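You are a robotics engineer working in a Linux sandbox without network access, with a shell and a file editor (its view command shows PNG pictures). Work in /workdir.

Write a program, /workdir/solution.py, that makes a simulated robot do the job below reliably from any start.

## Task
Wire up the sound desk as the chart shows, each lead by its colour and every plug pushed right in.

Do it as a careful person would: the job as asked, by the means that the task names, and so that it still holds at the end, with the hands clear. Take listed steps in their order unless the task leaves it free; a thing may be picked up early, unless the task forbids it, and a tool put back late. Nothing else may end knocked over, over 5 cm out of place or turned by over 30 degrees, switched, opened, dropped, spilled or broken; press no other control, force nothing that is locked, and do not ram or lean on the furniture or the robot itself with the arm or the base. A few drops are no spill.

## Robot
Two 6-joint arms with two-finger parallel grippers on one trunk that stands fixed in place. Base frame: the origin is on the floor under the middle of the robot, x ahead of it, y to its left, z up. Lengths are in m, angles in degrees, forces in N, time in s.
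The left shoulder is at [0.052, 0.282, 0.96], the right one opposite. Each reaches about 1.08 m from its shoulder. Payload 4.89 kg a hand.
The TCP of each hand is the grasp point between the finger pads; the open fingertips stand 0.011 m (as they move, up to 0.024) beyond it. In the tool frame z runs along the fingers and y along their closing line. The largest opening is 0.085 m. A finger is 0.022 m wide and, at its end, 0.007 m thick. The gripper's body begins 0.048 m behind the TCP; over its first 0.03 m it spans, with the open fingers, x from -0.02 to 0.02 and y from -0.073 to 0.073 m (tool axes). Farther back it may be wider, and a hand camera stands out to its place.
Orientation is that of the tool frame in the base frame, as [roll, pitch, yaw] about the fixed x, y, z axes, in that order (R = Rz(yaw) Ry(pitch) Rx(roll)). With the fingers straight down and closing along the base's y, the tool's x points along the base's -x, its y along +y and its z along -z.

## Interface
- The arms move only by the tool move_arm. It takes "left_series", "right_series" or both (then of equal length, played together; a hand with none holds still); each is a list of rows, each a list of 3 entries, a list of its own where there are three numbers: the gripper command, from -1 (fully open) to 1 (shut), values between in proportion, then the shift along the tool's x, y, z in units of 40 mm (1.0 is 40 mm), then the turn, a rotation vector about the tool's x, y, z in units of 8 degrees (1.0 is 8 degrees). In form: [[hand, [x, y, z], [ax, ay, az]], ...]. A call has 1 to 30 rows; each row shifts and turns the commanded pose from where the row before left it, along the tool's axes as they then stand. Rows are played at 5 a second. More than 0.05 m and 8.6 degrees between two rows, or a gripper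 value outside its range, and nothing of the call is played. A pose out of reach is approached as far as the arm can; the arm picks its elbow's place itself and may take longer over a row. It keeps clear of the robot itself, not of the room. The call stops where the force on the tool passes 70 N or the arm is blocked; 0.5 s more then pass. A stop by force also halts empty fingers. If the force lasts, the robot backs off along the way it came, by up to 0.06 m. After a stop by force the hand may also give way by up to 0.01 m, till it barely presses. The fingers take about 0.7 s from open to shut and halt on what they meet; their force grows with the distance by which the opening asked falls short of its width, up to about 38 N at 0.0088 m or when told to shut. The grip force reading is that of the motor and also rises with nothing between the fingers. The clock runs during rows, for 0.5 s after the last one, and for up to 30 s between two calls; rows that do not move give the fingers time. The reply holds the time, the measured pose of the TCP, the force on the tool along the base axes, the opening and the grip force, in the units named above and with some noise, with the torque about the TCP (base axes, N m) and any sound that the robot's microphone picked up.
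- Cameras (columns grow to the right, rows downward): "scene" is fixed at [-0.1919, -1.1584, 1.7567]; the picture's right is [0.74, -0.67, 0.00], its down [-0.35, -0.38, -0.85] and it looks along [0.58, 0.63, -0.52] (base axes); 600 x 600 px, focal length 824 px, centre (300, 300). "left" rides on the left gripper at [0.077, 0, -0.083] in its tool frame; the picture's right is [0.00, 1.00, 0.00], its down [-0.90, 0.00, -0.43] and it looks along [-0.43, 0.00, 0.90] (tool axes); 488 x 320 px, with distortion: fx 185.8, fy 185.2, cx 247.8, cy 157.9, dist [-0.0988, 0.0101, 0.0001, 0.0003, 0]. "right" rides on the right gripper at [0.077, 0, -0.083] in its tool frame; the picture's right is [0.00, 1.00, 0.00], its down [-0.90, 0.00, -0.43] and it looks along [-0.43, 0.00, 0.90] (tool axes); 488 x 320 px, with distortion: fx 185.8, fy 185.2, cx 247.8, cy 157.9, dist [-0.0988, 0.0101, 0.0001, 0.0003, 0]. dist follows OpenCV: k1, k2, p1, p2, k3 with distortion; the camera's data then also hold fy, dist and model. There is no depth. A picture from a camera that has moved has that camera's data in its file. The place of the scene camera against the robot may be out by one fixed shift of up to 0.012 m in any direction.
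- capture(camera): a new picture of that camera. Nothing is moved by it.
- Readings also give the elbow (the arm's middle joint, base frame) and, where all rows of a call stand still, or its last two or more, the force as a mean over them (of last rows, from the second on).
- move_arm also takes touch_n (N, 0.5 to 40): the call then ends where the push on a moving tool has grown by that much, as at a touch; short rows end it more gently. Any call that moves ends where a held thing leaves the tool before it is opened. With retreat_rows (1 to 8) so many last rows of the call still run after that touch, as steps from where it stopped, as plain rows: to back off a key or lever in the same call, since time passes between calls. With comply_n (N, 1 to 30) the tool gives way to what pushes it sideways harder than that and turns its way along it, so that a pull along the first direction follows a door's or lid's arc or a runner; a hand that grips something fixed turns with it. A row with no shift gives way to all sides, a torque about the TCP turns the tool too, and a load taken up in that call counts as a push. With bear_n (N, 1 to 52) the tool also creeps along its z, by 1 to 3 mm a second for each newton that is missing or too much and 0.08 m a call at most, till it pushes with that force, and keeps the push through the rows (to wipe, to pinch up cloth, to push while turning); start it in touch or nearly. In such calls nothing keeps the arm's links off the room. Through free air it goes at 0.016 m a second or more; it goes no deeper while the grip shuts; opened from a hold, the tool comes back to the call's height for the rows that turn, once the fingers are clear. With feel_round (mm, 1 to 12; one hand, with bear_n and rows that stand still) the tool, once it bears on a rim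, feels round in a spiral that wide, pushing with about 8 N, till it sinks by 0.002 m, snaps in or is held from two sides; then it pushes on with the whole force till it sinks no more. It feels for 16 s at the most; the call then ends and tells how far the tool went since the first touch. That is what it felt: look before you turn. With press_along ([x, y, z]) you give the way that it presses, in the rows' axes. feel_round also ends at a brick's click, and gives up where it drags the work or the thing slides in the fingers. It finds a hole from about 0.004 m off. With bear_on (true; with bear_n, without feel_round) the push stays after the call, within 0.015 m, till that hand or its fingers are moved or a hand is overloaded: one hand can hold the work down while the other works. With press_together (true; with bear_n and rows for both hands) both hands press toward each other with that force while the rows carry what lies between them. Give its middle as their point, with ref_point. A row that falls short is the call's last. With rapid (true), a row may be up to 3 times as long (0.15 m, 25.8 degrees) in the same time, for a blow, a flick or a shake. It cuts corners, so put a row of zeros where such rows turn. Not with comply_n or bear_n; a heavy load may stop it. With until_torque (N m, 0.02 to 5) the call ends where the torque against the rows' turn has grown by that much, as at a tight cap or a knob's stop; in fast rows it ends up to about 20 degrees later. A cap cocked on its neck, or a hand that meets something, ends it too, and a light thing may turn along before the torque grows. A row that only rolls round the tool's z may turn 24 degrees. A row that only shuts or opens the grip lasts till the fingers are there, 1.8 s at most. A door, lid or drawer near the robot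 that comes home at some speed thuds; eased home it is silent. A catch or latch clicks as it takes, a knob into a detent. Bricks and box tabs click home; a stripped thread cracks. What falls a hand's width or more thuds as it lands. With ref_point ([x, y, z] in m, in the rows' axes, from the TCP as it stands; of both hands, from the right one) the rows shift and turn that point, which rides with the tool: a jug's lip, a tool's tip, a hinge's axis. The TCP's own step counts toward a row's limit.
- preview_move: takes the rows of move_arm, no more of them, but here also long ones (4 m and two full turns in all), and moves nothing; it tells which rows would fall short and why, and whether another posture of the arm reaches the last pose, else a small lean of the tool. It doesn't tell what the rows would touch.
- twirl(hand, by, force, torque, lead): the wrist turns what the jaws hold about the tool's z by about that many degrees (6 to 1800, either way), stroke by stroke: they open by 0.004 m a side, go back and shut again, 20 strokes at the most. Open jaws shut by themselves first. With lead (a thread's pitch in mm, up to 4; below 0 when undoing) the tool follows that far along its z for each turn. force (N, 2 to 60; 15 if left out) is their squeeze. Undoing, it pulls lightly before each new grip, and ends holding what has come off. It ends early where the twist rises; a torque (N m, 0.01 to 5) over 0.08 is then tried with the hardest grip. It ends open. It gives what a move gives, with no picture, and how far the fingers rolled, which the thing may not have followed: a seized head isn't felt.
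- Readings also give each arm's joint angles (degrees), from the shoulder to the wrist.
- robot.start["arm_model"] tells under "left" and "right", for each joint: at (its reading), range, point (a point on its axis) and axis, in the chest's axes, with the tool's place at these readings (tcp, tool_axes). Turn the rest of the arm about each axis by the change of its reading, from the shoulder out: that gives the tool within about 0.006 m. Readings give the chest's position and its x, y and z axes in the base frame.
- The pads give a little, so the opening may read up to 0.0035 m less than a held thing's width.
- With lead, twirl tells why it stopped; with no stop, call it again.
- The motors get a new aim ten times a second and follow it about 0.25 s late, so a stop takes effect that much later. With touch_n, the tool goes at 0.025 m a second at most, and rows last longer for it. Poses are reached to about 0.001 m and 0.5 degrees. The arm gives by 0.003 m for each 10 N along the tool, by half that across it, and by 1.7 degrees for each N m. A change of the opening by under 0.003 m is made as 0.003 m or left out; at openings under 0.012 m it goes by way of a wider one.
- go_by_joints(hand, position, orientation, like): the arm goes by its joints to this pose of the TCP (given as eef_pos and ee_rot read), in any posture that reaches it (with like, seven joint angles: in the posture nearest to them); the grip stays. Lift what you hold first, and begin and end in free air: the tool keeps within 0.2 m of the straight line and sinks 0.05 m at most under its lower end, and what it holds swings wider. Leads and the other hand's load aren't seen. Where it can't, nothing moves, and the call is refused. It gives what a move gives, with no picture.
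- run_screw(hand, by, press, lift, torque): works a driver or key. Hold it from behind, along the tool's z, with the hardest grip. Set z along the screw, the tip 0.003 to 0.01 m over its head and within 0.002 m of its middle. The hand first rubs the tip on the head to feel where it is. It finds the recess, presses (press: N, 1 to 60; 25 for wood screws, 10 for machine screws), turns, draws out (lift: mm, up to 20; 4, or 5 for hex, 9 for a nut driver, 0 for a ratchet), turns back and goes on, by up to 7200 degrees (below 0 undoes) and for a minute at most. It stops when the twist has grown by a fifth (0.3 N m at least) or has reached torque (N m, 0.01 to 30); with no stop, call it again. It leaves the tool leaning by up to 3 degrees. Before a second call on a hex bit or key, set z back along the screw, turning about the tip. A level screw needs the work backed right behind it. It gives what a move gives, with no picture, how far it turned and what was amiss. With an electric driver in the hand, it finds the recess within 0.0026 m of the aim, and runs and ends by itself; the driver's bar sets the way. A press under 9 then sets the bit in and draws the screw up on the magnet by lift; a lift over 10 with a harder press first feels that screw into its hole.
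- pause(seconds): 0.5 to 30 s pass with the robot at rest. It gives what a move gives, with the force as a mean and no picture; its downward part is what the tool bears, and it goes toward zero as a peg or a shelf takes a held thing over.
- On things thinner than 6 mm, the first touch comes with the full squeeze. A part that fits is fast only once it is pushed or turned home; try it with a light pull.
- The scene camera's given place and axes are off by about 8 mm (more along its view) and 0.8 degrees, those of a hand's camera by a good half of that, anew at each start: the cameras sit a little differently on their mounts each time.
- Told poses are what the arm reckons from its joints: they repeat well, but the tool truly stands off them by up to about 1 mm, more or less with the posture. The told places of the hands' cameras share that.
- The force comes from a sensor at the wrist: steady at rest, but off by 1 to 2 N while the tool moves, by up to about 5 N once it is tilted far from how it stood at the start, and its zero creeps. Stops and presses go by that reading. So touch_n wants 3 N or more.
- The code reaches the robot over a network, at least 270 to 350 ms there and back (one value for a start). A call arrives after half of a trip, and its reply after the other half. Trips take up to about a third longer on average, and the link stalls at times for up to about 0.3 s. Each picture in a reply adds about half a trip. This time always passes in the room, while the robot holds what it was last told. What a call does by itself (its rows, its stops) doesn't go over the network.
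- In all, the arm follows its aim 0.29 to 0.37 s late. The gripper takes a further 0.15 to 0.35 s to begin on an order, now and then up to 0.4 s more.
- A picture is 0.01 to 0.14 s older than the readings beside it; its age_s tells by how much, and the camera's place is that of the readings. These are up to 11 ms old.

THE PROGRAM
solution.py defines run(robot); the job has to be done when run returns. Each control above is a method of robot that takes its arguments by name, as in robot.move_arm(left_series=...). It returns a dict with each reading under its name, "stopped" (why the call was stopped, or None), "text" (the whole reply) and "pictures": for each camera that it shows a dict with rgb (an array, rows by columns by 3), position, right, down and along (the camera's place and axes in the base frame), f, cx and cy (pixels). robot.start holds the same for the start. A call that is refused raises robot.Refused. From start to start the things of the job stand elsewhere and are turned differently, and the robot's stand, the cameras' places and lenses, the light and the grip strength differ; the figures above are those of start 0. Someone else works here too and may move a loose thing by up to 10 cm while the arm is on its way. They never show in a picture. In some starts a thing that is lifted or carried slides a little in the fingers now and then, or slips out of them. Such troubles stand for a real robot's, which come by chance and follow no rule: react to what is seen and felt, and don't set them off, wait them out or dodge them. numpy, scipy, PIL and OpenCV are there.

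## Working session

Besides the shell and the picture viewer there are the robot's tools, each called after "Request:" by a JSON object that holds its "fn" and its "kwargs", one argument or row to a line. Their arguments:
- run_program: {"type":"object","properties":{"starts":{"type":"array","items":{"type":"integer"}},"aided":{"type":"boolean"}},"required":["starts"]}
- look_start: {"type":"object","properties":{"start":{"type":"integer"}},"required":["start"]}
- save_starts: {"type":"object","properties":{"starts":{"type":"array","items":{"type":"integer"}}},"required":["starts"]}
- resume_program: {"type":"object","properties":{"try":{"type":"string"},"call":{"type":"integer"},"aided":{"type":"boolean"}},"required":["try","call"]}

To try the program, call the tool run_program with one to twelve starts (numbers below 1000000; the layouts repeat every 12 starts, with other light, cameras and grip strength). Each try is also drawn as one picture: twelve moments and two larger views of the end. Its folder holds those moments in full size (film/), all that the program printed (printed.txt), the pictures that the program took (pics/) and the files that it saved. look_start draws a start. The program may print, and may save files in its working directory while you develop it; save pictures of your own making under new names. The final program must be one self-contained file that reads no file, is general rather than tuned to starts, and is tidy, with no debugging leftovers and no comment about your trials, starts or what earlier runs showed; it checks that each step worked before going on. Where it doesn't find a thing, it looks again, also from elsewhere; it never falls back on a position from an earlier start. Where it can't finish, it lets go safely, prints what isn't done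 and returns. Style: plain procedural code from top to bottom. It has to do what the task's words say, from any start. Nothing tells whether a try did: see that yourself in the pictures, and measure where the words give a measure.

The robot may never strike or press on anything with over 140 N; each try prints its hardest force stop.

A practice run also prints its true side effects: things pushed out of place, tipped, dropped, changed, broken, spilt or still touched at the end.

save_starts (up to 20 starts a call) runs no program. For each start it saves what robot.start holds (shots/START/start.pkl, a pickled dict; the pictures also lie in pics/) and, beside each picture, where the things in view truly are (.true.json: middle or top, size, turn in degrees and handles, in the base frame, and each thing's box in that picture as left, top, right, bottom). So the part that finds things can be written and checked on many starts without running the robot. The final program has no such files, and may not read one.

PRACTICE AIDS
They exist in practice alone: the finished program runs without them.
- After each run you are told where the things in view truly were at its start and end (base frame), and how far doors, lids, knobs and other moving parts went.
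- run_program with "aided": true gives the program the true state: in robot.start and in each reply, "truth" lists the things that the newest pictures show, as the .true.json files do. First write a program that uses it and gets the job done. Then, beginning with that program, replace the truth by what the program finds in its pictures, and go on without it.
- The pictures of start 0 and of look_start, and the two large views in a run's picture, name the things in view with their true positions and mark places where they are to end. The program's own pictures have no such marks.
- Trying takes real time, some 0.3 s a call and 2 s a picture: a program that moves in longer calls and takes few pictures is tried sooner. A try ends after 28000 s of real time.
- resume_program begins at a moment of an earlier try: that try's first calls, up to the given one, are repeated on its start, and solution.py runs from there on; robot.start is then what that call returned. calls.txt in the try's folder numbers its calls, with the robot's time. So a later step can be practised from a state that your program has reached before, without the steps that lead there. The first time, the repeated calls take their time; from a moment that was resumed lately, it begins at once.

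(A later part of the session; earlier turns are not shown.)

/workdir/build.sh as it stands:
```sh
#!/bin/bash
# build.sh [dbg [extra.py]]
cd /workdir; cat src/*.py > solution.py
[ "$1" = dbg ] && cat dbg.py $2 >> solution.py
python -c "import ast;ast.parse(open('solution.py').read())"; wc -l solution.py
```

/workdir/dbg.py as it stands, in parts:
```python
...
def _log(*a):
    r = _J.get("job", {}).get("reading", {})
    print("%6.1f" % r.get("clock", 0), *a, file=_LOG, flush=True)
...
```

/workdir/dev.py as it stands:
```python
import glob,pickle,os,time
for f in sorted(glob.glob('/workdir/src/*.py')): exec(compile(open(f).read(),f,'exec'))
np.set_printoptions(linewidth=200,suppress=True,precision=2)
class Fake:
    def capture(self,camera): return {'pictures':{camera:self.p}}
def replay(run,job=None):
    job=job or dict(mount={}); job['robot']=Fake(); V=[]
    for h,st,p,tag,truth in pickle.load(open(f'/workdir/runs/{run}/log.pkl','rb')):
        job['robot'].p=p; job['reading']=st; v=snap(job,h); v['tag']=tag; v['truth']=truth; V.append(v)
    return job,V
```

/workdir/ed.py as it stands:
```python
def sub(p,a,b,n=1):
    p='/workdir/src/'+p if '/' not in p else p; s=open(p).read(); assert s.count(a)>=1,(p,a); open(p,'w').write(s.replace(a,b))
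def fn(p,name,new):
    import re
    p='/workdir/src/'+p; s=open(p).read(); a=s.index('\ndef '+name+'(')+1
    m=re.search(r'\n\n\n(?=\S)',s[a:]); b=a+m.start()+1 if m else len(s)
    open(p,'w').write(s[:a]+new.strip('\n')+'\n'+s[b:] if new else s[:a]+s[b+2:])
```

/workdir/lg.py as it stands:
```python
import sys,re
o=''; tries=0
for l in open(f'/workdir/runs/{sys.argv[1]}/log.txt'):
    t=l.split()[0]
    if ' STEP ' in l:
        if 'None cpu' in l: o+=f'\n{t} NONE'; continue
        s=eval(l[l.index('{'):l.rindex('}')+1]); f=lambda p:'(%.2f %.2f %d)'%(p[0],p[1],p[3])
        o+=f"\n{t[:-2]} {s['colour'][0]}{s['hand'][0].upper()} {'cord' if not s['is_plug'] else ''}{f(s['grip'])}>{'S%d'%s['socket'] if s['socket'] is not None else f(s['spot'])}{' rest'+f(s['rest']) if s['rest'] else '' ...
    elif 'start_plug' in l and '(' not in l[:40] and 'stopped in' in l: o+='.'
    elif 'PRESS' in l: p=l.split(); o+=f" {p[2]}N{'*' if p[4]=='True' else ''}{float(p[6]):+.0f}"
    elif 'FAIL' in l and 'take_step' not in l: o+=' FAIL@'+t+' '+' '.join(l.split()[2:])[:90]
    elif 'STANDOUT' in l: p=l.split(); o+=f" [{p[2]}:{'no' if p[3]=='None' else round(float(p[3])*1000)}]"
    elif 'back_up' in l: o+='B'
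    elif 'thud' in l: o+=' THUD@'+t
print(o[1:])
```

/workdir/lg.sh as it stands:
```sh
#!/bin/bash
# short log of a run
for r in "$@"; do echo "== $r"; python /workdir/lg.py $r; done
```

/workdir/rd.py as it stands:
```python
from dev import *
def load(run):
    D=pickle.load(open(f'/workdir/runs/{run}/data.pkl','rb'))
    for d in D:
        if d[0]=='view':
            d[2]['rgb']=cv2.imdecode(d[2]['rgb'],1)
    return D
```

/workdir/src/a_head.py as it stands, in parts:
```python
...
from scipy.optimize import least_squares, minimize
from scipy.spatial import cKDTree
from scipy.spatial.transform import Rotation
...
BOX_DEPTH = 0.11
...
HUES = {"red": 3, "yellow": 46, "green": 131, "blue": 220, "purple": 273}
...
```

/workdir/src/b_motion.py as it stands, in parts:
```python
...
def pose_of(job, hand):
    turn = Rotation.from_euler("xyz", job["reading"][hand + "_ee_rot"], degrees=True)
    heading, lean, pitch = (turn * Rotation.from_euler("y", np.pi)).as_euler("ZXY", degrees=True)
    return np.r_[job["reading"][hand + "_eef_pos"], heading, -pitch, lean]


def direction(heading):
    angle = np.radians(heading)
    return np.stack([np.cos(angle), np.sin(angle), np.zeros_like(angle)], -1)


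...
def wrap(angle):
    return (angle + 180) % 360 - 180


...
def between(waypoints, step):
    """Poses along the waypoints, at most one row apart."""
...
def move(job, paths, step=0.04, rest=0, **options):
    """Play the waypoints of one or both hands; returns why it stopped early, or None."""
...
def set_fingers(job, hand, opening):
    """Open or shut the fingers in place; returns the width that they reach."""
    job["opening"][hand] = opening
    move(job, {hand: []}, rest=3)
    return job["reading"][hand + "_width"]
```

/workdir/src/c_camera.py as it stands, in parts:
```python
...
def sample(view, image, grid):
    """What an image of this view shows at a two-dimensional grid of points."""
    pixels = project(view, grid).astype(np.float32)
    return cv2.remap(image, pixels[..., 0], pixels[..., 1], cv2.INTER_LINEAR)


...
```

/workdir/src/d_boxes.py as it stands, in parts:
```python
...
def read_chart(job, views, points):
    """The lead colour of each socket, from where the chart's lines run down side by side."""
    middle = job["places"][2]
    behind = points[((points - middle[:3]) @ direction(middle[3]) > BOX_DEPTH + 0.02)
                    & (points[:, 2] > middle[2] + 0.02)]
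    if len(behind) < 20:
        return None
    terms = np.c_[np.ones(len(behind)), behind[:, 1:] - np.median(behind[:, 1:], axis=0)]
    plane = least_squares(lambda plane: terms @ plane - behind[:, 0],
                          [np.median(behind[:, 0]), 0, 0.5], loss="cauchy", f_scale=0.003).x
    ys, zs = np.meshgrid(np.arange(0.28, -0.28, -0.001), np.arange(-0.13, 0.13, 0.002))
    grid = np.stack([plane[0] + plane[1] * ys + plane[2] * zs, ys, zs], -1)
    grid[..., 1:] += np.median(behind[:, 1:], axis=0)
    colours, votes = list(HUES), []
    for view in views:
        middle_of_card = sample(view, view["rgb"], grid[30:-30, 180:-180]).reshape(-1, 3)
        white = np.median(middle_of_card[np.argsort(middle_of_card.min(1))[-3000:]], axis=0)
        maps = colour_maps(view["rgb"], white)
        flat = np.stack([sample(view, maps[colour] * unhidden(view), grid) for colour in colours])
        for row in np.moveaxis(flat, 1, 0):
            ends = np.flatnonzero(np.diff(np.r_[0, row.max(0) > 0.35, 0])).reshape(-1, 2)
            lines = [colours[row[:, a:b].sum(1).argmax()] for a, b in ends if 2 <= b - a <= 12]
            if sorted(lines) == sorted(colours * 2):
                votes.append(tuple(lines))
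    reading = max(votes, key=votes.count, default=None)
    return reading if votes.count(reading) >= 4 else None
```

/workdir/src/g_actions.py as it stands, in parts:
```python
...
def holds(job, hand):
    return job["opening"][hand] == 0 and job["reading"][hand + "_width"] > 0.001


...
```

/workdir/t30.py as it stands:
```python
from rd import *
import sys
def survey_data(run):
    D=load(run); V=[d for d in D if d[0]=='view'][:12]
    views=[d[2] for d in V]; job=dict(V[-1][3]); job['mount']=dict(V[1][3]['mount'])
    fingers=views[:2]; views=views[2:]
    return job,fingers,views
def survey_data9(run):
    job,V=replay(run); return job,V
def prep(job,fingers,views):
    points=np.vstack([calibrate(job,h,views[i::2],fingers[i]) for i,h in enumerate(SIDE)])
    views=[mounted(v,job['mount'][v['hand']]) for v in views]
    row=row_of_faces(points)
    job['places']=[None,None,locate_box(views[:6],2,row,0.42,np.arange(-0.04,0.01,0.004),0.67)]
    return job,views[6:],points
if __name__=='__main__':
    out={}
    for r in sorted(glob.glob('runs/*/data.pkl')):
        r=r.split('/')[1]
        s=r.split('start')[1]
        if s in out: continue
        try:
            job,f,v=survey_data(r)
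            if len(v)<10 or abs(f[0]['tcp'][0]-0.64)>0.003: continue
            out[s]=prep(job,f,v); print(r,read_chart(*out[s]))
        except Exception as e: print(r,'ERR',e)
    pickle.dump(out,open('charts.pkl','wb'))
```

View /workdir/v/a.png

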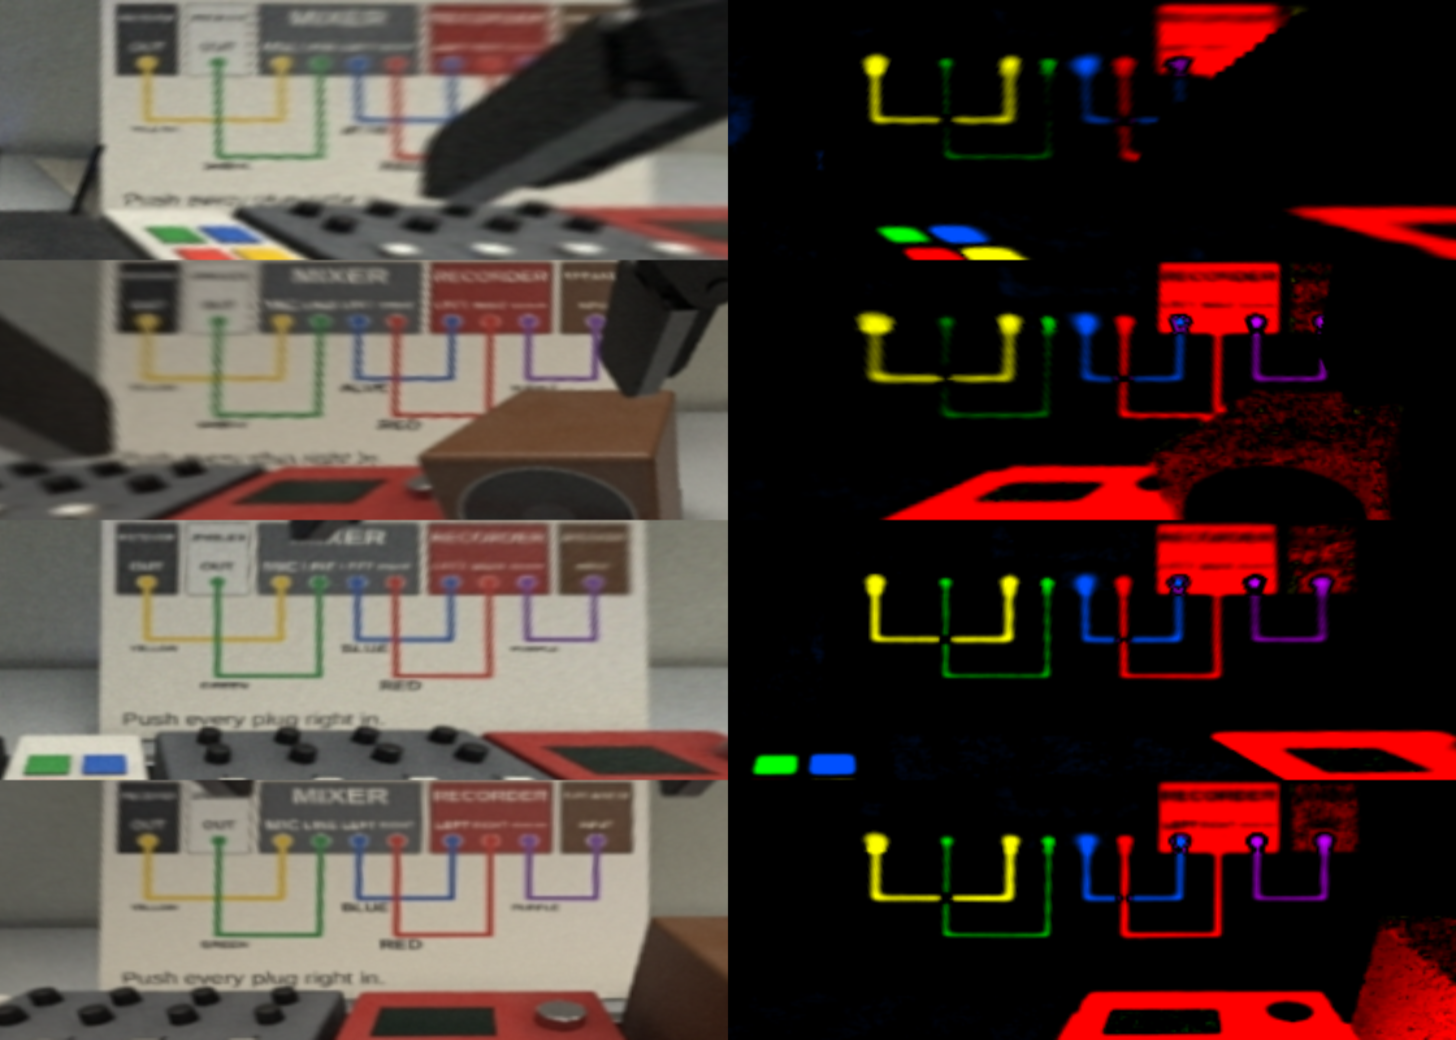

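```bash
cd /workdir && cat > t32.py <<'E'
from t30 import *
from scipy.signal import find_peaks
out=pickle.load(open('charts.pkl','rb'))
from collections import Counter
def dbg(job,views,points,blur=0,noise=0):
    middle = job["places"][2]
    behind = points[((points - middle[:3]) @ direction(middle[3]) > BOX_DEPTH + 0.02)
                    & (points[:, 2] > middle[2] + 0.02)]
    terms = np.c_[np.ones(len(behind)), behind[:, 1:] - np.median(behind[:, 1:], axis=0)]
    plane = least_squares(lambda plane: terms @ plane - behind[:, 0],
                          [np.median(behind[:, 0]), 0, 0.5], loss="cauchy", f_scale=0.003).x
    ys, zs = np.meshgrid(np.arange(0.3, -0.3, -0.001), np.arange(-0.13, 0.13, 0.002))
    grid = np.stack([plane[0] + plane[1] * ys + plane[2] * zs, ys, zs], -1)
    grid[..., 1:] += np.median(behind[:, 1:], axis=0)
    res=[];H={c:[] for c in HUES};S={c:[] for c in HUES}
    for view in views:
        votes=[]
        rgb=view['rgb'].astype(np.float32)
        if blur: rgb=cv2.GaussianBlur(rgb,(0,0),blur)+np.random.randn(*rgb.shape).astype(np.float32)*noise
        flat = cv2.blur(sample(view, rgb, grid) + 1, (3, 5))
        card = cv2.morphologyEx(flat, cv2.MORPH_CLOSE, np.ones((1, 17), np.uint8))
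        hue, strength, _ = cv2.split(cv2.cvtColor(flat / card, cv2.COLOR_RGB2HSV))
        strength *= card.min(2) > 0.6 * np.percentile(card.min(2), 95)
        for hues, row in zip(hue, strength):
            pk=find_peaks(row, height=0.08, distance=14)[0]
            lines=[min(HUES,key=lambda c:abs(wrap(hues[p]-HUES[c]))) for p in pk]
            if sorted(lines) == sorted(list(HUES) * 2):
                votes.append(''.join(l[0] for l in lines))
                for l,p in zip(lines,pk): H[l].append(wrap(hues[p]-HUES[l])); S[l].append(row[p])
        res.append(dict(Counter(votes)))
    return res,[(int(np.median(H[c])),round(float(np.percentile(S[c],10)),2)) for c in HUES if H[c]]
for s in out:
    print(s,*dbg(*out[s])); print('      ',dbg(*out[s],1.0,5)[0])
E
python t32.py | sed 's/ygygbrbrpp/OK/g'
```

```text
13 [{}, {}, {'OK': 22}, {'OK': 21, 'gygbrbrpyp': 1}] [(0, 0.41), (2, 0.33), (3, 0.24), (1, 0.37), (-4, 0.26)]
       [{}, {}, {'OK': 20}, {'OK': 20}]
14 [{}, {}, {'OK': 21}, {'OK': 21}] [(1, 0.33), (1, 0.25), (-1, 0.15), (2, 0.27), (-3, 0.24)]
       [{}, {}, {'OK': 21}, {'OK': 20}]
12 [{}, {'OK': 20}, {'OK': 22}, {'OK': 21}] [(1, 0.31), (1, 0.15), (-2, 0.11), (1, 0.22), (-2, 0.2)]
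       [{}, {'OK': 2}, {'OK': 21}, {'OK': 21}]
21 [{}, {}, {'OK': 21}, {'OK': 21}] [(1, 0.33), (2, 0.37), (-1, 0.23), (2, 0.27), (0, 0.17)]
       [{}, {}, {'OK': 19}, {'OK': 21}]
23 [{}, {'OK': 20}, {'OK': 22}, {'OK': 23}] [(0, 0.36), (1, 0.21), (2, 0.17), (0, 0.32), (0, 0.23)]
       [{}, {'OK': 10}, {'OK': 20}, {'OK': 21}]
15 [{}, {}, {'OK': 22}, {'OK': 21}] [(2, 0.4), (2, 0.25), (-1, 0.19), (0, 0.32), (-3, 0.28)]
       [{}, {}, {'OK': 21}, {'OK': 20}]
16 [{}, {}, {'OK': 21}, {'OK': 22}] [(1, 0.36), (2, 0.31), (2, 0.23), (0, 0.32), (-3, 0.23)]
       [{}, {}, {'OK': 22}, {'OK': 20}]
17 [{'OK': 19}, {}, {'OK': 21, 'gygbrybrpp': 1}, {'OK': 21}] [(2, 0.25), (1, 0.26), (-3, 0.16), (2, 0.19), (0, 0.1)]
       [{'OK': 1}, {}, {'OK': 20}, {'OK': 19}]
18 [{'OK': 1}, {}, {'OK': 21}, {'OK': 22}] [(3, 0.41), (1, 0.34), (-10, 0.24), (2, 0.29), (6, 0.19)]
       [{}, {}, {'OK': 20}, {'OK': 21}]
24 [{}, {'OK': 17}, {'OK': 20}, {'OK': 21}] [(0, 0.29), (2, 0.14), (3, 0.1), (1, 0.23), (-5, 0.26)]
       [{}, {}, {'OK': 21}, {'OK': 21}]
26 [{}, {'OK': 16}, {'OK': 22}, {'OK': 22, 'gygbrybrpp': 1}] [(0, 0.25), (2, 0.1), (2, 0.09), (0, 0.21), (-4, 0.24)]
       [{}, {}, {'OK': 21}, {'OK': 20}]
31 [{}, {'OK': 7}, {'OK': 21}, {'OK': 22}] [(2, 0.32), (1, 0.19), (-4, 0.14), (2, 0.23), (-3, 0.17)]
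       [{}, {'OK': 3}, {'OK': 20}, {'OK': 20}]
32 [{'OK': 19}, {}, {'OK': 22}, {'OK': 21}] [(0, 0.22), (1, 0.29), (0, 0.17), (2, 0.18), (-2, 0.11)]
       [{}, {}, {'OK': 20}, {'OK': 20}]
33 [{}, {}, {'OK': 21}, {'OK': 22}] [(0, 0.36), (2, 0.38), (4, 0.27), (1, 0.33), (-5, 0.21)]
       [{}, {}, {'OK': 21}, {'OK': 20}]
34 [{}, {}, {'OK': 22}, {'OK': 21, 'gygbrybrpp': 1}] [(0, 0.37), (3, 0.29), (5, 0.25), (-1, 0.35), (-6, 0.27)]
       [{}, {}, {'OK': 20}, {'OK': 20}]
9_12 [{}, {'OK': 20}, {'OK': 21}, {'OK': 22, 'gygbrybrpp': 1}] [(1, 0.31), (1, 0.15), (-2, 0.11), (1, 0.22), (-2, 0.2)]
       [{}, {'OK': 6}, {'OK': 20}, {'OK': 20}]
9_13 [{}, {}, {'OK': 23}, {'OK': 22}] [(0, 0.42), (2, 0.3), (3, 0.25), (1, 0.34), (-3, 0.26)]
       [{}, {}, {'OK': 21}, {'OK': 21}]
9_14 [{}, {}, {'OK': 22}, {'OK': 21}] [(1, 0.33), (1, 0.25), (-1, 0.15), (2, 0.27), (-3, 0.23)]
       [{}, {}, {'OK': 21}, {'OK': 20}]
9_15 [{}, {}, {'OK': 22}, {'OK': 21}] [(2, 0.4), (2, 0.25), (-1, 0.19), (0, 0.31), (-3, 0.28)]
       [{}, {}, {'OK': 21}, {'OK': 16}]
9_16 [{}, {}, {'OK': 21}, {'OK': 22}] [(1, 0.36), (2, 0.33), (2, 0.23), (0, 0.33), (-3, 0.22)]
       [{}, {}, {'OK': 21}, {'OK': 21}]
9_17 [{'OK': 19}, {}, {'OK': 22}, {'OK': 21}] [(2, 0.25), (1, 0.26), (-3, 0.16), (3, 0.18), (-1, 0.1)]
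       [{}, {}, {'OK': 21}, {'OK': 14}]
9_18 [{'OK': 1}, {}, {'OK': 21}, {'OK': 22}] [(3, 0.41), (1, 0.35), (-9, 0.25), (2, 0.28), (6, 0.18)]
       [{}, {}, {'OK': 21}, {'OK': 21}]
9_19 [{}, {'OK': 14}, {'OK': 21}, {'OK': 22}] [(0, 0.32), (2, 0.2), (3, 0.16), (0, 0.29), (-6, 0.24)]
       [{}, {'OK': 4}, {'OK': 21}, {'OK': 20}]
9_20 [{'OK': 20}, {'OK': 4}, {'OK': 21, 'gygbrybrpp': 1}, {'OK': 21}] [(0, 0.24), (1, 0.27), (0, 0.16), (1, 0.2), (-3, 0.12)]
       [{'OK': 3}, {}, {'OK': 21}, {'OK': 21}]
9_21 [{}, {}, {'OK': 21}, {'OK': 21}] [(1, 0.33), (2, 0.38), (-1, 0.23), (2, 0.27), (0, 0.17)]
       [{}, {}, {'OK': 20}, {'OK': 21}]
9_22 [{}, {}, {'OK': 22}, {'OK': 22}] [(1, 0.39), (2, 0.27), (0, 0.18), (0, 0.3), (-4, 0.24)]
       [{}, {}, {'OK': 21}, {'OK': 21}]
9_23 [{}, {'OK': 21}, {'OK': 21}, {'OK': 22, 'gygbrybrpp': 1}] [(0, 0.35), (2, 0.21), (2, 0.17), (1, 0.31), (-1, 0.22)]
       [{}, {'OK': 10}, {'OK': 19}, {'OK': 21}]
```

```bash
cd /workdir && python - <<'E'
from ed import *
sub('d_boxes.py','''    ys, zs = np.meshgrid(np.arange(0.28, -0.28, -0.001), np.arange(-0.13, 0.13, 0.002))''','''    ys, zs = np.meshgrid(np.arange(0.3, -0.3, -0.001), np.arange(-0.13, 0.13, 0.002))''')
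s=open('src/d_boxes.py').read()
i=s.index('    colours, votes = list(HUES), []')
s=s[:i]+'''    votes = []
    for view in views:
        flat = cv2.blur(sample(view, view["rgb"].astype(np.float32), grid) + 1, (3, 5))
        card = cv2.morphologyEx(flat, cv2.MORPH_CLOSE, np.ones((1, 17), np.uint8))
        hues, strengths, _ = cv2.split(cv2.cvtColor(flat / card, cv2.COLOR_RGB2HSV))
        strengths *= card.min(2) > 0.6 * np.percentile(card.min(2), 95)
        for hue, strength in zip(hues, strengths):
            lines = [min(HUES, key=lambda colour: abs(wrap(hue[peak] - HUES[colour])))
                     for peak in find_peaks(strength, height=0.08, distance=14)[0]]
            if sorted(lines) == sorted(2 * list(HUES)):
                votes.append(tuple(lines))
    reading = max(votes, key=votes.count, default=None)
    return reading if votes.count(reading) >= 8 else None
'''
open('src/d_boxes.py','w').write(s)
sub('a_head.py','from scipy.spatial import cKDTree','from scipy.signal import find_peaks\nfrom scipy.spatial import cKDTree')
E
python - <<'E'
from dev import *
out=pickle.load(open('charts.pkl','rb'))
print(set(read_chart(*v) for v in out.values()))
E
./lg.sh 022_start32 022_start34 022_start24 | cut -c1-220
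```

```text
{('yellow', 'green', 'yellow', 'green', 'blue', 'red', 'blue', 'red', 'purple', 'purple')}
== 022_start32
41 rR (0.67 -0.48 -101)>S5 rest(0.69 -0.32 -120) c8.9.. 9N+6 12N+5 13N-2 20N*-1
146 rR (0.67 -0.31 -86)>S7 c0.1.. 10N+5 13N+0 16N*-1
222 gL (0.68 0.01 -93)>S3 rest(0.67 0.30 125) c9.1.. 8N+1 13N-0 18N*-0
324 gL (0.64 0.29 96)>S1 c0.1.. 9N-1 13N-2 17N*-0
395 pL (0.72 0.45 97)>(0.65 0.00 -90) rest(0.65 0.38 90) c10.5
450 pR (0.65 -0.00 -88)>S8 rest(0.69 -0.47 -120) c0.7. 9N-0 12N-1 19N*-0
551 pR (0.68 -0.43 -68)>S9 c0.2. 10N-2 11N-2 16N*-2
621 yR (0.82 -0.46 -89)>(0.65 0.00 90) rest(0.65 -0.38 -90) c12.0
675 yL (0.65 0.00 86)>S2 rest(0.69 0.36 120) c0.7.. 10N-1 13N-1 17N*-0
777 yL (0.69 0.32 68)>S0 c0.1. 9N-1 12N-1 17N*-1
847 bL (0.86 0.40 82)>S6 rest(0.67 0.16 125) c14.9.. 11N+0 12N-0 17N*+0
947 bL (0.65 0.15 95)>S4 c0.1.. 9N-0 13N-1 18N*+0 [0:0] [1:1] [2:1] [3:0] [4:1] [5:1] [6:1] [7:0] [8:0] [9:0]
== 022_start34
41 gL (0.60 0.41 92)>S3 rest(0.69 0.42 120) c8.2. 10N-0 11N-2 16N*-1
141 gL (0.66 0.40 94)>S1 c0.2. 10N-0 12N-1 15N*-2
214 rR (0.66 -0.35 -96)>S5 rest(0.69 -0.22 -120) c8.8... 10N+11 11N+10 16N+9 12N+7 11N-1 17N*+0
330 rR (0.68 -0.21 -89)>S7 c0.0. 9N-1 12N-1 17N*-2
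401 bL (0.89 0.51 76)>S4 rest(0.69 -0.18 -120) c11.1.. 9N-0 12N-1 15N*-0
506 bR (0.68 -0.17 -85)>S6 c0.0. 10N-0 13N-0 15N*-0
575 pL (0.82 0.53 74)>(0.65 -0.10 -90) rest(0.65 0.28 90) c11.5
632 pR (0.65 0.26 84)>S8 rest(0.69 -0.37 -120) c0.7.. 9N+8 12N+7 11N-1 16N*-1
742 pR (0.67 -0.35 -89)>S9 c0.1.. 9N+6 12N+5 12N-1 19N*-1
817 yR (0.85 -0.34 -77)>(0.65 0.10 90) rest(0.65 -0.28 -90) c12.8
872 yL (0.64 -0.27 -85)>S2 rest(0.69 0.46 120) c0.6. 10N-1 12N-1 19N*+1
976 yL (0.66 0.45 90)>S0 c0.2. 9N-0 12N-1 19N*-2 [0:0] [1:0] [2:0] [3:-2] [4:1] [5:1] [6:0] [7:0] [8:0] [9:0]
== 022_start24
41 rR (0.66 -0.33 -90)>S5 rest(0.69 -0.32 -120) c8.8. 9N-0 12N-2 16N*-0
138 rR (0.68 -0.30 -85)>S7 c0.1. 9N-2 13N-2 18N*-1
209 gL (0.63 0.02 -100)>S3 rest(0.69 0.32 120) c8.5.. 10N-1 13N-1 16N*-0
308 gL (0.66 0.30 91)>S1 c0.1. 10N-0 13N-1 19N*-1
377 bL (0.82 0.41 81)>S6 rest(0.67 0.16 125) c11.7. 8N+0 12N-0 19N*-1
474 bL (0.67 0.12 74)>S4 c0.1.. 9N+0 11N-0 16N*-0
541 yR (0.86 -0.45 -83)>(0.65 0.00 90) rest(0.65 -0.38 -90) c11.9
596 yL (0.65 0.00 87)>S2 rest(0.69 0.36 120) c0.7.. 9N-0 13N-1 19N*-1
695 yL (0.67 0.34 85)>S0 c0.1B 21N+1B. 10N-1 13N-1 16N*+0
785 pL (0.86 0.38 73)>(0.65 -0.15 -90) rest(0.65 0.23 90) c14.5
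840 pR (0.65 0.21 79)>S8 rest(0.69 -0.47 -120) c0.7.. 8N-0 12N-2 16N*-1
943 pR (0.67 -0.45 -87)>S9 c0.2B 22N+3B. 9N-1 13N-1 16N*-1 [0:1] [1:1] [2:1] [3:0] [4:1] [5:0] [6:1] [7:1] [8:0] [9:1]
```

```bash
cd /workdir && grep -h -B4 -A4 "left the tool" runs/022_start34/log.txt | cut -c1-230 | head -50; cat lg.py; ./lg.sh 022_start26 022_start33 | cut -c1-200
```

```text
 732.6   #386 press r [821.7 -88.5 789.6] [-0.2  9.6 -0.2] err [0.  0.2 0.5] F [-11.2, -0.4, -0.2] M -0.1 w 0.0084  heard: snap 
 733.8   #387 press r [821.8 -88.4 789.6] [-0.2  9.5 -0.2] err [-2.3  0.1 -0. ] F [-15.9, -0.8, 0.3] M -0.04 w 0.0084   
 735.0   #388 press r [821.6 -88.5 789.4] [-0.2 10.  -0.1] err [ 5.3 -0.1 -0.2] F [-3.9, 1.1, -0.4] M -0.18 w 0.0084   
 735.0 PRESS 16 N True short -0.6
 736.3   #389 push_home r [815.7 -89.7 790.9] [-0.2 10.6 -0.1] err [ 0.1 -1.2  1.5] F [-0.7, -0.2, -0.9] M -0.12 w 0.0107   stopped in row 1 (right hand): the held thing left the tool; the commanded pose is now the
 738.4   #390 let_go r [815.5 -89.5 791.1] [-0.2 10.5 -0.1] err [0. 0. 0.] F [-0.4, 0.2, -0.5] M -0.08 w 0.0235   
 739.9   #391 let_go r [815.4 -89.5 909.9] [-0.2 10.5 -0.1] err [-0.1  0.  -0.3] F [-1.2, -0.5, -0.5] M -0.21 w 0.0235   
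 742.5   #392 look_down l [755.1 368.8 969.6] [ 0.1 -6.1  0. ] err [ 0.4  0.2 -0.6] F [0.7, 0.5, 0.1] M 0.13 w 0.0   
 742.5 STEP {'colour': 'purple', 'hand': 'right', 'grip': [0.666, -0.354, 0.747, -89.703], 'from_plug': 0, 'is_plug': True, 'socket': 9, 'rest': None, 'cost': 0.15} cpu 0.8
import sys,re
o=''; tries=0
for l in open(f'/workdir/runs/{sys.argv[1]}/log.txt'):
    t=l.split()[0]
    if ' STEP ' in l:
        if 'None cpu' in l: o+=f'\n{t} NONE'; continue
        s=eval(l[l.index('{'):l.rindex('}')+1]); f=lambda p:'(%.2f %.2f %d)'%(p[0],p[1],p[3])
        o+=f"\n{t[:-2]} {s['colour'][0]}{s['hand'][0].upper()} {'cord' if not s['is_plug'] else ''}{f(s['grip'])}>{'S%d'%s['socket'] if s['socket'] is not None else f(s['spot'])}{' rest'+f(s['rest']) if s['rest'] else ''} c{s['cost']:.1f}"
    elif 'start_plug' in l and '(' not in l[:40] and 'stopped in' in l: o+='.'
    elif 'PRESS' in l: p=l.split(); o+=f" {p[2]}N{'*' if p[4]=='True' else ''}{float(p[6]):+.0f}"
    elif 'FAIL' in l and 'take_step' not in l: o+=' FAIL@'+t+' '+' '.join(l.split()[2:])[:90]
    elif 'STANDOUT' in l: p=l.split(); o+=f" [{p[2]}:{'no' if p[3]=='None' else round(float(p[3])*1000)}]"
    elif 'back_up' in l: o+='B'
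    elif 'thud' in l: o+=' THUD@'+t
print(o[1:])
== 022_start26
41 rR (0.63 -0.05 98)>S5 rest(0.69 -0.32 -120) c8.5. 8N-1 12N-2 19N*-1
140 rR (0.66 -0.31 -89)>S7 c0.1.. 8N-0 13N-3 17N*-0
211 gL (0.73 0.39 100)>S3 rest(0.77 0.35 105) c9.4.. 8N+0 12N-0 15N*-0
308 gL (0.74 0.27 52)>S1 c0.1. 8N-0 12N-1 17N*-1
375 pL (0.68 0.39 92)>(0.65 0.00 -90) rest(0.65 0.38 90) c10.2
430 pR (0.65 0.00 -87)>S8 rest(0.69 -0.47 -120) c0.7.. 8N+0 13N-2 20N*+1
530 pR (0.68 -0.40 -63)>S9 c0.2B 19N+6B. 8N+6 13N+1 17N*-1
622 yR (0.90 -0.50 -84)>(0.65 0.00 90) rest(0.65 -0.38 -90) c12.4
678 yL (0.66 0.01 76)>S2 rest(0.69 0.36 120) c0.7. 10N-1 13N-2 20N*+1
777 yL (0.68 0.34 75)>S0 c0.1B 18N+2B.. 11N+1 13N+0 19N*-0
868 bL (0.85 0.36 88)>S6 rest(0.67 0.16 125) c15.4.. 9N-0 13N-1 16N*+0
964 bL (0.64 0.14 96)>S4 c0.1.. 8N-0 11N-1 18N*+1 [0:0] [1:1] [2:-2] [3:-2] [4:-2] [5:0] [6:-1] [7:-1] [8:0] [9:0]
== 022_start33
41 gL (0.61 -0.01 -92)>S3 rest(0.69 0.32 120) c8.3.. 9N-1 11N-1 17N*-1
142 gL (0.66 0.30 90)>S1 c0.1. 10N+0 16N+0 20N*-1
212 rR (0.71 -0.09 97)>S5 rest(0.69 -0.32 -120) c9.3.. 10N-0 12N-1 18N*+0
312 rR (0.66 -0.30 -91)>S7 c0.1.. 10N-2 12N-2 16N*-2
384 yR (0.83 -0.50 -83)>(0.65 0.00 90) rest(0.65 -0.38 -90) c11.7
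439 yL (0.65 0.00 88)>S2 rest(0.69 0.36 120) c0.7. 10N-1 12N-1 17N*+0
538 yL (0.68 0.34 84)>S0 c0.1B 18N-2B. 9N-1 12N-1 18N*+0
632 pL (0.85 0.44 86)>(0.65 0.00 -90) rest(0.65 0.38 90) c12.1
687 pR (0.65 -0.00 -87)>S8 rest(0.69 -0.47 -120) c0.7.. 9N+0 12N-1 16N*+0
787 pR (0.68 -0.47 -85)>S9 c0.3. 9N-1 11N-2 17N*-1
856 bL (0.82 0.35 82)>S6 rest(0.67 0.16 125) c14.8.. 9N-0 11N-1 18N*-0
954 bL (0.66 0.10 71)>S4 c0.1. 9N-1 14N-1 18N*-0 [0:0] [1:0] [2:0] [3:0] [4:0] [5:0] [6:1] [7:0] [8:0] [9:0]
```

```bash
cd /workdir && cat > x_drop.py <<'E'

# practice only: let go of the lead at chance moments to try the recovery
import random
_J["fails"] = 14
_go = go
_R = random.Random()
_J["drops"] = 0
def go(job, paths, **options):
    hand = list(paths)[0]
    if _J["drops"] == 0 and "seed" not in _J:
        _J["seed"] = 1; _R.seed(int(job["reading"]["left_eef_pos"][0] * 1e4) + 1)
    chance = {"hoist": 0.12, "lay_out": 0.09, "take_step": 0.2, "start_plug": 0.02, "put_down": 0.1}.get(_J.get("where"), 0)
    if len(paths) == 1 and holds(job, hand) and _J["drops"] < 4 and _R.random() < chance:
        _J["drops"] += 1
        poses = between([pose_of(job, hand)] + list(paths[hand]), 0.025)
        k = _R.randrange(1, len(poses))
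        move(job, {hand: list(poses[1:k + 1])}, step=0.03)
        _log("FAIL drop", _J.get("where"), pose_of(job, hand).round(2))
        set_fingers(job, hand, 0.03); move(job, {hand: []}, rest=3); set_fingers(job, hand, 0)
        raise RuntimeError("test drop in " + _J.get("where"))
    return _go(job, paths, **options)
E
./build.sh dbg x_drop.py
```

```text
1339 solution.py
```

Request:
{"fn": "run_program", "kwargs": {
  "starts": [31,37,39,41,42,47],
  "aided": true
}}

```text
start 31: the program ran to its end; ended at 1206 s after 621 calls; force stops 0; side effects: none; picture: runs/023_start31/film.png
truly, at the start (base frame, m): yellow lead middle [0.791, -0.287, 0.743]; yellow plug middle [0.789, -0.094, 0.747], turned 1.0 degrees; yellow plug middle [0.791, -0.48, 0.747], turned 180.0 degrees; green lead middle [0.688, 0.13, 0.743]; green plug middle [0.71, 0.322, 0.747], turned -4.0 degrees; green plug middle [0.665, -0.061, 0.747], turned 133.0 degrees; blue lead middle [0.845, 0.252, 0.743]; blue plug middle [0.867, 0.444, 0.747], turned 166.0 degrees; blue plug middle [0.844, 0.059, 0.747], turned 5.0 degrees; red lead middle [0.727, -0.217, 0.743]; red plug middle [0.717, -0.024, 0.747], turned 3.0 degrees; red plug middle [0.735, -0.409, 0.747], turned -178.0 degrees; purple lead middle [0.804, 0.092, 0.743]; purple plug middle [0.779, 0.283, 0.747], turned 7.0 degrees; purple plug middle [0.83, -0.1, 0.747], turned -174.0 degrees; wireless receiver middle [0.92, 0.23, 0.802], turned -90.0 degrees
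truly, at the end (base frame, m): yellow lead middle [0.758, 0.161, 0.761]; yellow plug middle [0.861, 0.082, 0.774], turned -90.0 degrees; yellow plug middle [0.861, 0.23, 0.774], turned 88.0 degrees; green lead middle [0.756, 0.087, 0.757]; green plug middle [0.861, 0.152, 0.774], turned -90.0 degrees; green plug middle [0.861, 0.04, 0.774], turned -94.0 degrees; blue lead middle [0.754, -0.062, 0.76]; blue plug middle [0.861, -0.105, 0.774], turned 90.0 degrees; blue plug middle [0.861, -0.002, 0.774], turned -90.0 degrees; red lead middle [0.754, -0.088, 0.759]; red plug middle [0.861, -0.044, 0.774], turned -87.0 degrees; red plug middle [0.861, -0.147, 0.774], turned -90.0 degrees; purple lead middle [0.753, -0.236, 0.759]; purple plug middle [0.861, -0.189, 0.774], turned -91.0 degrees; purple plug middle [0.861, -0.269, 0.774], turned -89.0 degrees
! 481.9 lay_out heard: thud 
Setback: test drop in lay_out
! 675.3 hoist heard: thud 
Setback: test drop in hoist
! 923.0 hoist heard: thud 
Setback: test drop in hoist
! 980.3 lay_out heard: thud 
Setback: test drop in lay_out
All plugs are in.
seated 10 steps 16 clock 1205.4

start 37: the program ran to its end; ended at 1136 s after 597 calls; force stops 0; side effects: none; picture: runs/023_start37/film.png
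truly, at the start (base frame, m): yellow lead middle [0.8, -0.255, 0.743]; yellow plug middle [0.805, -0.062, 0.747], turned -1.0 degrees; yellow plug middle [0.792, -0.448, 0.747], turned 178.0 degrees; green lead middle [0.652, 0.196, 0.743]; green plug middle [0.66, 0.389, 0.747], turned 1.0 degrees; green plug middle [0.644, 0.003, 0.747], turned 137.0 degrees; blue lead middle [0.83, 0.16, 0.743]; blue plug middle [0.823, 0.352, 0.747], turned -178.0 degrees; blue plug middle [0.839, -0.033, 0.747], turned 3.0 degrees; red lead middle [0.612, -0.166, 0.743]; red plug middle [0.605, 0.027, 0.747], turned 2.0 degrees; red plug middle [0.617, -0.359, 0.747], turned -179.0 degrees; purple lead middle [0.765, 0.123, 0.743]; purple plug middle [0.771, 0.316, 0.747], turned -1.0 degrees; purple plug middle [0.757, -0.07, 0.747], turned 177.0 degrees; studio speaker middle [0.92, -0.263, 0.808], turned -90.0 degrees
truly, at the end (base frame, m): yellow lead middle [0.757, 0.163, 0.759]; yellow plug middle [0.861, 0.23, 0.774], turned -90.0 degrees; yellow plug middle [0.861, 0.082, 0.774], turned -92.0 degrees; green lead middle [0.756, 0.087, 0.757]; green plug middle [0.861, 0.152, 0.774], turned -90.0 degrees; green plug middle [0.861, 0.04, 0.774], turned 96.0 degrees; blue lead middle [0.754, -0.062, 0.76]; blue plug middle [0.861, -0.105, 0.774], turned 89.0 degrees; blue plug middle [0.861, -0.002, 0.774], turned 90.0 degrees; red lead middle [0.754, -0.087, 0.758]; red plug middle [0.861, -0.044, 0.774], turned -87.0 degrees; red plug middle [0.861, -0.147, 0.774], turned -91.0 degrees; purple lead middle [0.754, -0.233, 0.758]; purple plug middle [0.861, -0.263, 0.774], turned -91.0 degrees; purple plug middle [0.861, -0.189, 0.774], turned -91.0 degrees
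Setback: test drop in hoist
! 680.9 lay_out heard: thud 
Setback: test drop in lay_out
! 938.0 hoist heard: thud 
Setback: test drop in hoist
All plugs are in.
seated 10 steps 15 clock 1136.2

start 39: the program ran to its end; ended at 977 s after 492 calls; force stops 0; side effects: none; picture: runs/023_start39/film.png
truly, at the start (base frame, m): yellow lead middle [0.838, -0.174, 0.743]; yellow plug middle [0.789, 0.013, 0.747], turned 15.0 degrees; yellow plug middle [0.884, -0.361, 0.747], turned -166.0 degrees; green lead middle [0.641, 0.235, 0.743]; green plug middle [0.649, 0.428, 0.747], turned 1.0 degrees; green plug middle [0.634, 0.042, 0.747], turned 137.0 degrees; blue lead middle [0.825, 0.33, 0.743]; blue plug middle [0.849, 0.521, 0.747], turned 173.0 degrees; blue plug middle [0.803, 0.138, 0.747], turned -6.0 degrees; red lead middle [0.76, -0.195, 0.743]; red plug middle [0.706, -0.01, 0.747], turned 17.0 degrees; red plug middle [0.812, -0.381, 0.747], turned -165.0 degrees; purple lead middle [0.766, 0.353, 0.743]; purple plug middle [0.775, 0.546, 0.747], turned -2.0 degrees; purple plug middle [0.756, 0.161, 0.747], turned 177.0 degrees; wireless receiver middle [0.92, 0.33, 0.802], turned -90.0 degrees
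truly, at the end (base frame, m): yellow lead middle [0.758, 0.25, 0.766]; yellow plug middle [0.861, 0.33, 0.774], turned 90.0 degrees; yellow plug middle [0.861, 0.182, 0.774], turned 90.0 degrees; green lead middle [0.756, 0.187, 0.758]; green plug middle [0.861, 0.252, 0.774], turned -90.0 degrees; green plug middle [0.861, 0.14, 0.774], turned 104.0 degrees; blue lead middle [0.758, 0.408, 0.744]; blue plug middle [0.768, 0.6, 0.747], turned 5.0 degrees; blue plug middle [0.792, 0.222, 0.747], turned -68.0 degrees; red lead middle [0.754, 0.012, 0.758]; red plug middle [0.861, 0.056, 0.774], turned -85.0 degrees; red plug middle [0.861, -0.047, 0.774], turned -89.0 degrees; purple lead middle [0.766, 0.356, 0.743]; purple plug middle [0.781, 0.549, 0.747], turned -5.0 degrees; purple plug middle [0.751, 0.164, 0.747], turned 167.0 degrees; studio speaker middle [0.913, -0.171, 0.808], turned -90.0 degrees
Setback: test drop in hoist
! 461.6 hoist heard: thud 
Setback: test drop in hoist
Setback: there is no room for the fingers at the blue lead
Setback: there is no room for the fingers at the blue lead
Setback: there is no room for the fingers at the blue lead
Setback: there is no room for the fingers at the blue lead
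Setback: there is no room for the fingers at the blue lead
! 588.7 hoist heard: thud 
Setback: test drop in hoist
Setback: test drop in lay_out
Setback: there is no room for the fingers at the blue lead
Setback: there is no room for the fingers at the blue lead
Setback: there is no room for the fingers at the blue lead
Setback: there is no room for the fingers at the blue lead
Setback: there is no room for the fingers at the blue lead
seated 6 steps 22 clock 975.3

start 41: the program ran to its end; ended at 1304 s after 686 calls; force stops 0; side effects: none; picture: runs/023_start41/film.png
truly, at the start (base frame, m): yellow lead middle [0.806, -0.271, 0.743]; yellow plug middle [0.815, -0.078, 0.747], turned -2.0 degrees; yellow plug middle [0.795, -0.464, 0.747], turned 176.0 degrees; green lead middle [0.667, 0.199, 0.743]; green plug middle [0.688, 0.39, 0.747], turned -3.0 degrees; green plug middle [0.646, 0.007, 0.747], turned 133.0 degrees; blue lead middle [0.82, 0.265, 0.743]; blue plug middle [0.808, 0.458, 0.747], turned -177.0 degrees; blue plug middle [0.833, 0.073, 0.747], turned 4.0 degrees; red lead middle [0.66, -0.257, 0.743]; red plug middle [0.702, -0.068, 0.747], turned -12.0 degrees; red plug middle [0.615, -0.444, 0.747], turned 166.0 degrees; purple lead middle [0.773, 0.207, 0.743]; purple plug middle [0.75, 0.398, 0.747], turned 7.0 degrees; purple plug middle [0.794, 0.015, 0.747], turned -174.0 degrees; wireless receiver middle [0.909, 0.234, 0.802], turned -88.0 degrees
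truly, at the end (base frame, m): yellow lead middle [0.758, 0.165, 0.759]; yellow plug middle [0.861, 0.235, 0.774], turned -91.0 degrees; yellow plug middle [0.861, 0.082, 0.774], turned -89.0 degrees; green lead middle [0.756, 0.087, 0.757]; green plug middle [0.861, 0.152, 0.774], turned -88.0 degrees; green plug middle [0.861, 0.04, 0.774], turned -97.0 degrees; blue lead middle [0.754, -0.061, 0.761]; blue plug middle [0.861, -0.105, 0.774], turned 89.0 degrees; blue plug middle [0.861, -0.002, 0.774], turned 90.0 degrees; red lead middle [0.754, -0.089, 0.758]; red plug middle [0.861, -0.044, 0.774], turned 89.0 degrees; red plug middle [0.861, -0.147, 0.774], turned -93.0 degrees; purple lead middle [0.754, -0.233, 0.758]; purple plug middle [0.861, -0.263, 0.774], turned 91.0 degrees; purple plug middle [0.861, -0.189, 0.774], turned -92.0 degrees
! 73.2 hoist heard: thud 
Setback: test drop in hoist
Setback: test drop in take_step
Setback: test drop in take_step
! 549.6 lay_out heard: thud, thud 
Setback: test drop in lay_out
All plugs are in.
seated 10 steps 16 clock 1303.6

start 42: the program ran to its end; ended at 1439 s after 710 calls; force stops 0; side effects: none; picture: runs/023_start42/film.png
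truly, at the start (base frame, m): yellow lead middle [0.686, -0.129, 0.743]; yellow plug middle [0.721, 0.055, 0.747], turned -23.0 degrees; yellow plug middle [0.703, -0.32, 0.747], turned -172.0 degrees; green lead middle [0.655, 0.143, 0.743]; green plug middle [0.673, 0.335, 0.747], turned -1.0 degrees; green plug middle [0.638, -0.05, 0.747], turned 169.0 degrees; blue lead middle [0.829, 0.222, 0.743]; blue plug middle [0.827, 0.415, 0.747], turned -179.0 degrees; blue plug middle [0.834, 0.029, 0.747], turned 2.0 degrees; red lead middle [0.737, -0.23, 0.743]; red plug middle [0.725, -0.038, 0.747], turned 3.0 degrees; red plug middle [0.746, -0.423, 0.747], turned -178.0 degrees; purple lead middle [0.766, 0.171, 0.743]; purple plug middle [0.744, 0.362, 0.747], turned 7.0 degrees; purple plug middle [0.787, -0.022, 0.747], turned -174.0 degrees
truly, at the end (base frame, m): yellow lead middle [0.758, 0.162, 0.761]; yellow plug middle [0.861, 0.082, 0.774], turned -87.0 degrees; yellow plug middle [0.861, 0.23, 0.774], turned 89.0 degrees; green lead middle [0.756, 0.087, 0.757]; green plug middle [0.861, 0.152, 0.774], turned -90.0 degrees; green plug middle [0.861, 0.04, 0.774], turned -159.0 degrees; blue lead middle [0.757, -0.056, 0.761]; blue plug middle [0.861, -0.002, 0.774], turned -91.0 degrees; blue plug middle [0.861, -0.105, 0.774], turned -90.0 degrees; red lead middle [0.758, -0.076, 0.759]; red plug middle [0.861, -0.147, 0.774], turned 85.0 degrees; red plug middle [0.861, -0.044, 0.774], turned -91.0 degrees; purple lead middle [0.779, -0.18, 0.767]; purple plug middle [0.861, -0.189, 0.774], turned -88.0 degrees; purple plug middle [0.861, -0.266, 0.774], turned -90.0 degrees
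Setback: test drop in start_plug
! 525.1 lay_out heard: thud 
Setback: test drop in lay_out
Setback: test drop in start_plug
Setback: there is no room for the fingers at the blue lead
Setback: no loose lead is seen that can be gripped
Setback: test drop in take_step
Setback: the blue lead is not where it was seen
Setback: the blue lead is not where it was seen
Setback: there is no room for the fingers at the blue lead
Setback: the fingers came down on something at the blue lead
Setback: the fingers came down on something at the blue lead
Setback: the fingers came down on something at the blue lead
All plugs are in.
seated 10 steps 25 clock 1439.2

start 47: the program ran to its end; ended at 1327 s after 664 calls; force stops 0; side effects: none; picture: runs/023_start47/film.png
truly, at the start (base frame, m): yellow lead middle [0.786, -0.394, 0.743]; yellow plug middle [0.77, -0.201, 0.747], turned 5.0 degrees; yellow plug middle [0.8, -0.586, 0.747], turned -176.0 degrees; green lead middle [0.657, 0.041, 0.743]; green plug middle [0.699, 0.229, 0.747], turned -9.0 degrees; green plug middle [0.615, -0.147, 0.747], turned 127.0 degrees; blue lead middle [0.804, 0.038, 0.743]; blue plug middle [0.802, 0.231, 0.747], turned -180.0 degrees; blue plug middle [0.808, -0.155, 0.747], turned 1.0 degrees; red lead middle [0.701, -0.278, 0.743]; red plug middle [0.71, -0.085, 0.747], turned -2.0 degrees; red plug middle [0.691, -0.47, 0.747], turned 177.0 degrees; purple lead middle [0.764, 0.157, 0.743]; purple plug middle [0.773, 0.349, 0.747], turned -2.0 degrees; purple plug middle [0.753, -0.036, 0.747], turned 176.0 degrees; wireless receiver middle [0.899, 0.135, 0.802], turned -88.0 degrees
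truly, at the end (base frame, m): yellow lead middle [0.758, 0.064, 0.76]; yellow plug middle [0.861, 0.133, 0.774], turned -90.0 degrees; yellow plug middle [0.861, -0.018, 0.774], turned 102.0 degrees; green lead middle [0.756, -0.013, 0.757]; green plug middle [0.861, 0.052, 0.774], turned -89.0 degrees; green plug middle [0.861, -0.06, 0.774], turned -98.0 degrees; blue lead middle [0.757, -0.202, 0.756]; blue plug middle [0.861, -0.102, 0.774], turned 87.0 degrees; blue plug middle [0.727, -0.374, 0.75], turned -148.0 degrees; red lead middle [0.755, -0.189, 0.756]; red plug middle [0.861, -0.144, 0.774], turned 90.0 degrees; red plug middle [0.861, -0.247, 0.774], turned 90.0 degrees; purple lead middle [0.757, -0.34, 0.753]; purple plug middle [0.861, -0.289, 0.774], turned -93.0 degrees; purple plug middle [0.861, -0.363, 0.774], turned -90.0 degrees; studio speaker middle [0.921, -0.363, 0.808], turned -90.0 degrees
Setback: test drop in take_step
! 296.7 hoist heard: thud 
Setback: test drop in hoist
! 349.7 lay_out heard: thud 
Setback: test drop in lay_out
! 405.5 lay_out heard: thud, thud 
Setback: test drop in lay_out
Setback: there is no room for the fingers at the blue lead
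Setback: no loose lead is seen that can be gripped
Setback: there is no room for the fingers at the blue lead
Setback: there is no room for the fingers at the blue lead
Setback: no loose lead is seen that can be gripped
Setback: there is no room for the fingers at the blue lead
Setback: there is no room for the fingers at the blue lead
Setback: no loose lead is seen that can be gripped
Setback: there is no room for the fingers at the blue lead
Setback: there is no room for the fingers at the blue lead
seated 9 steps 27 clock 1325.5
```

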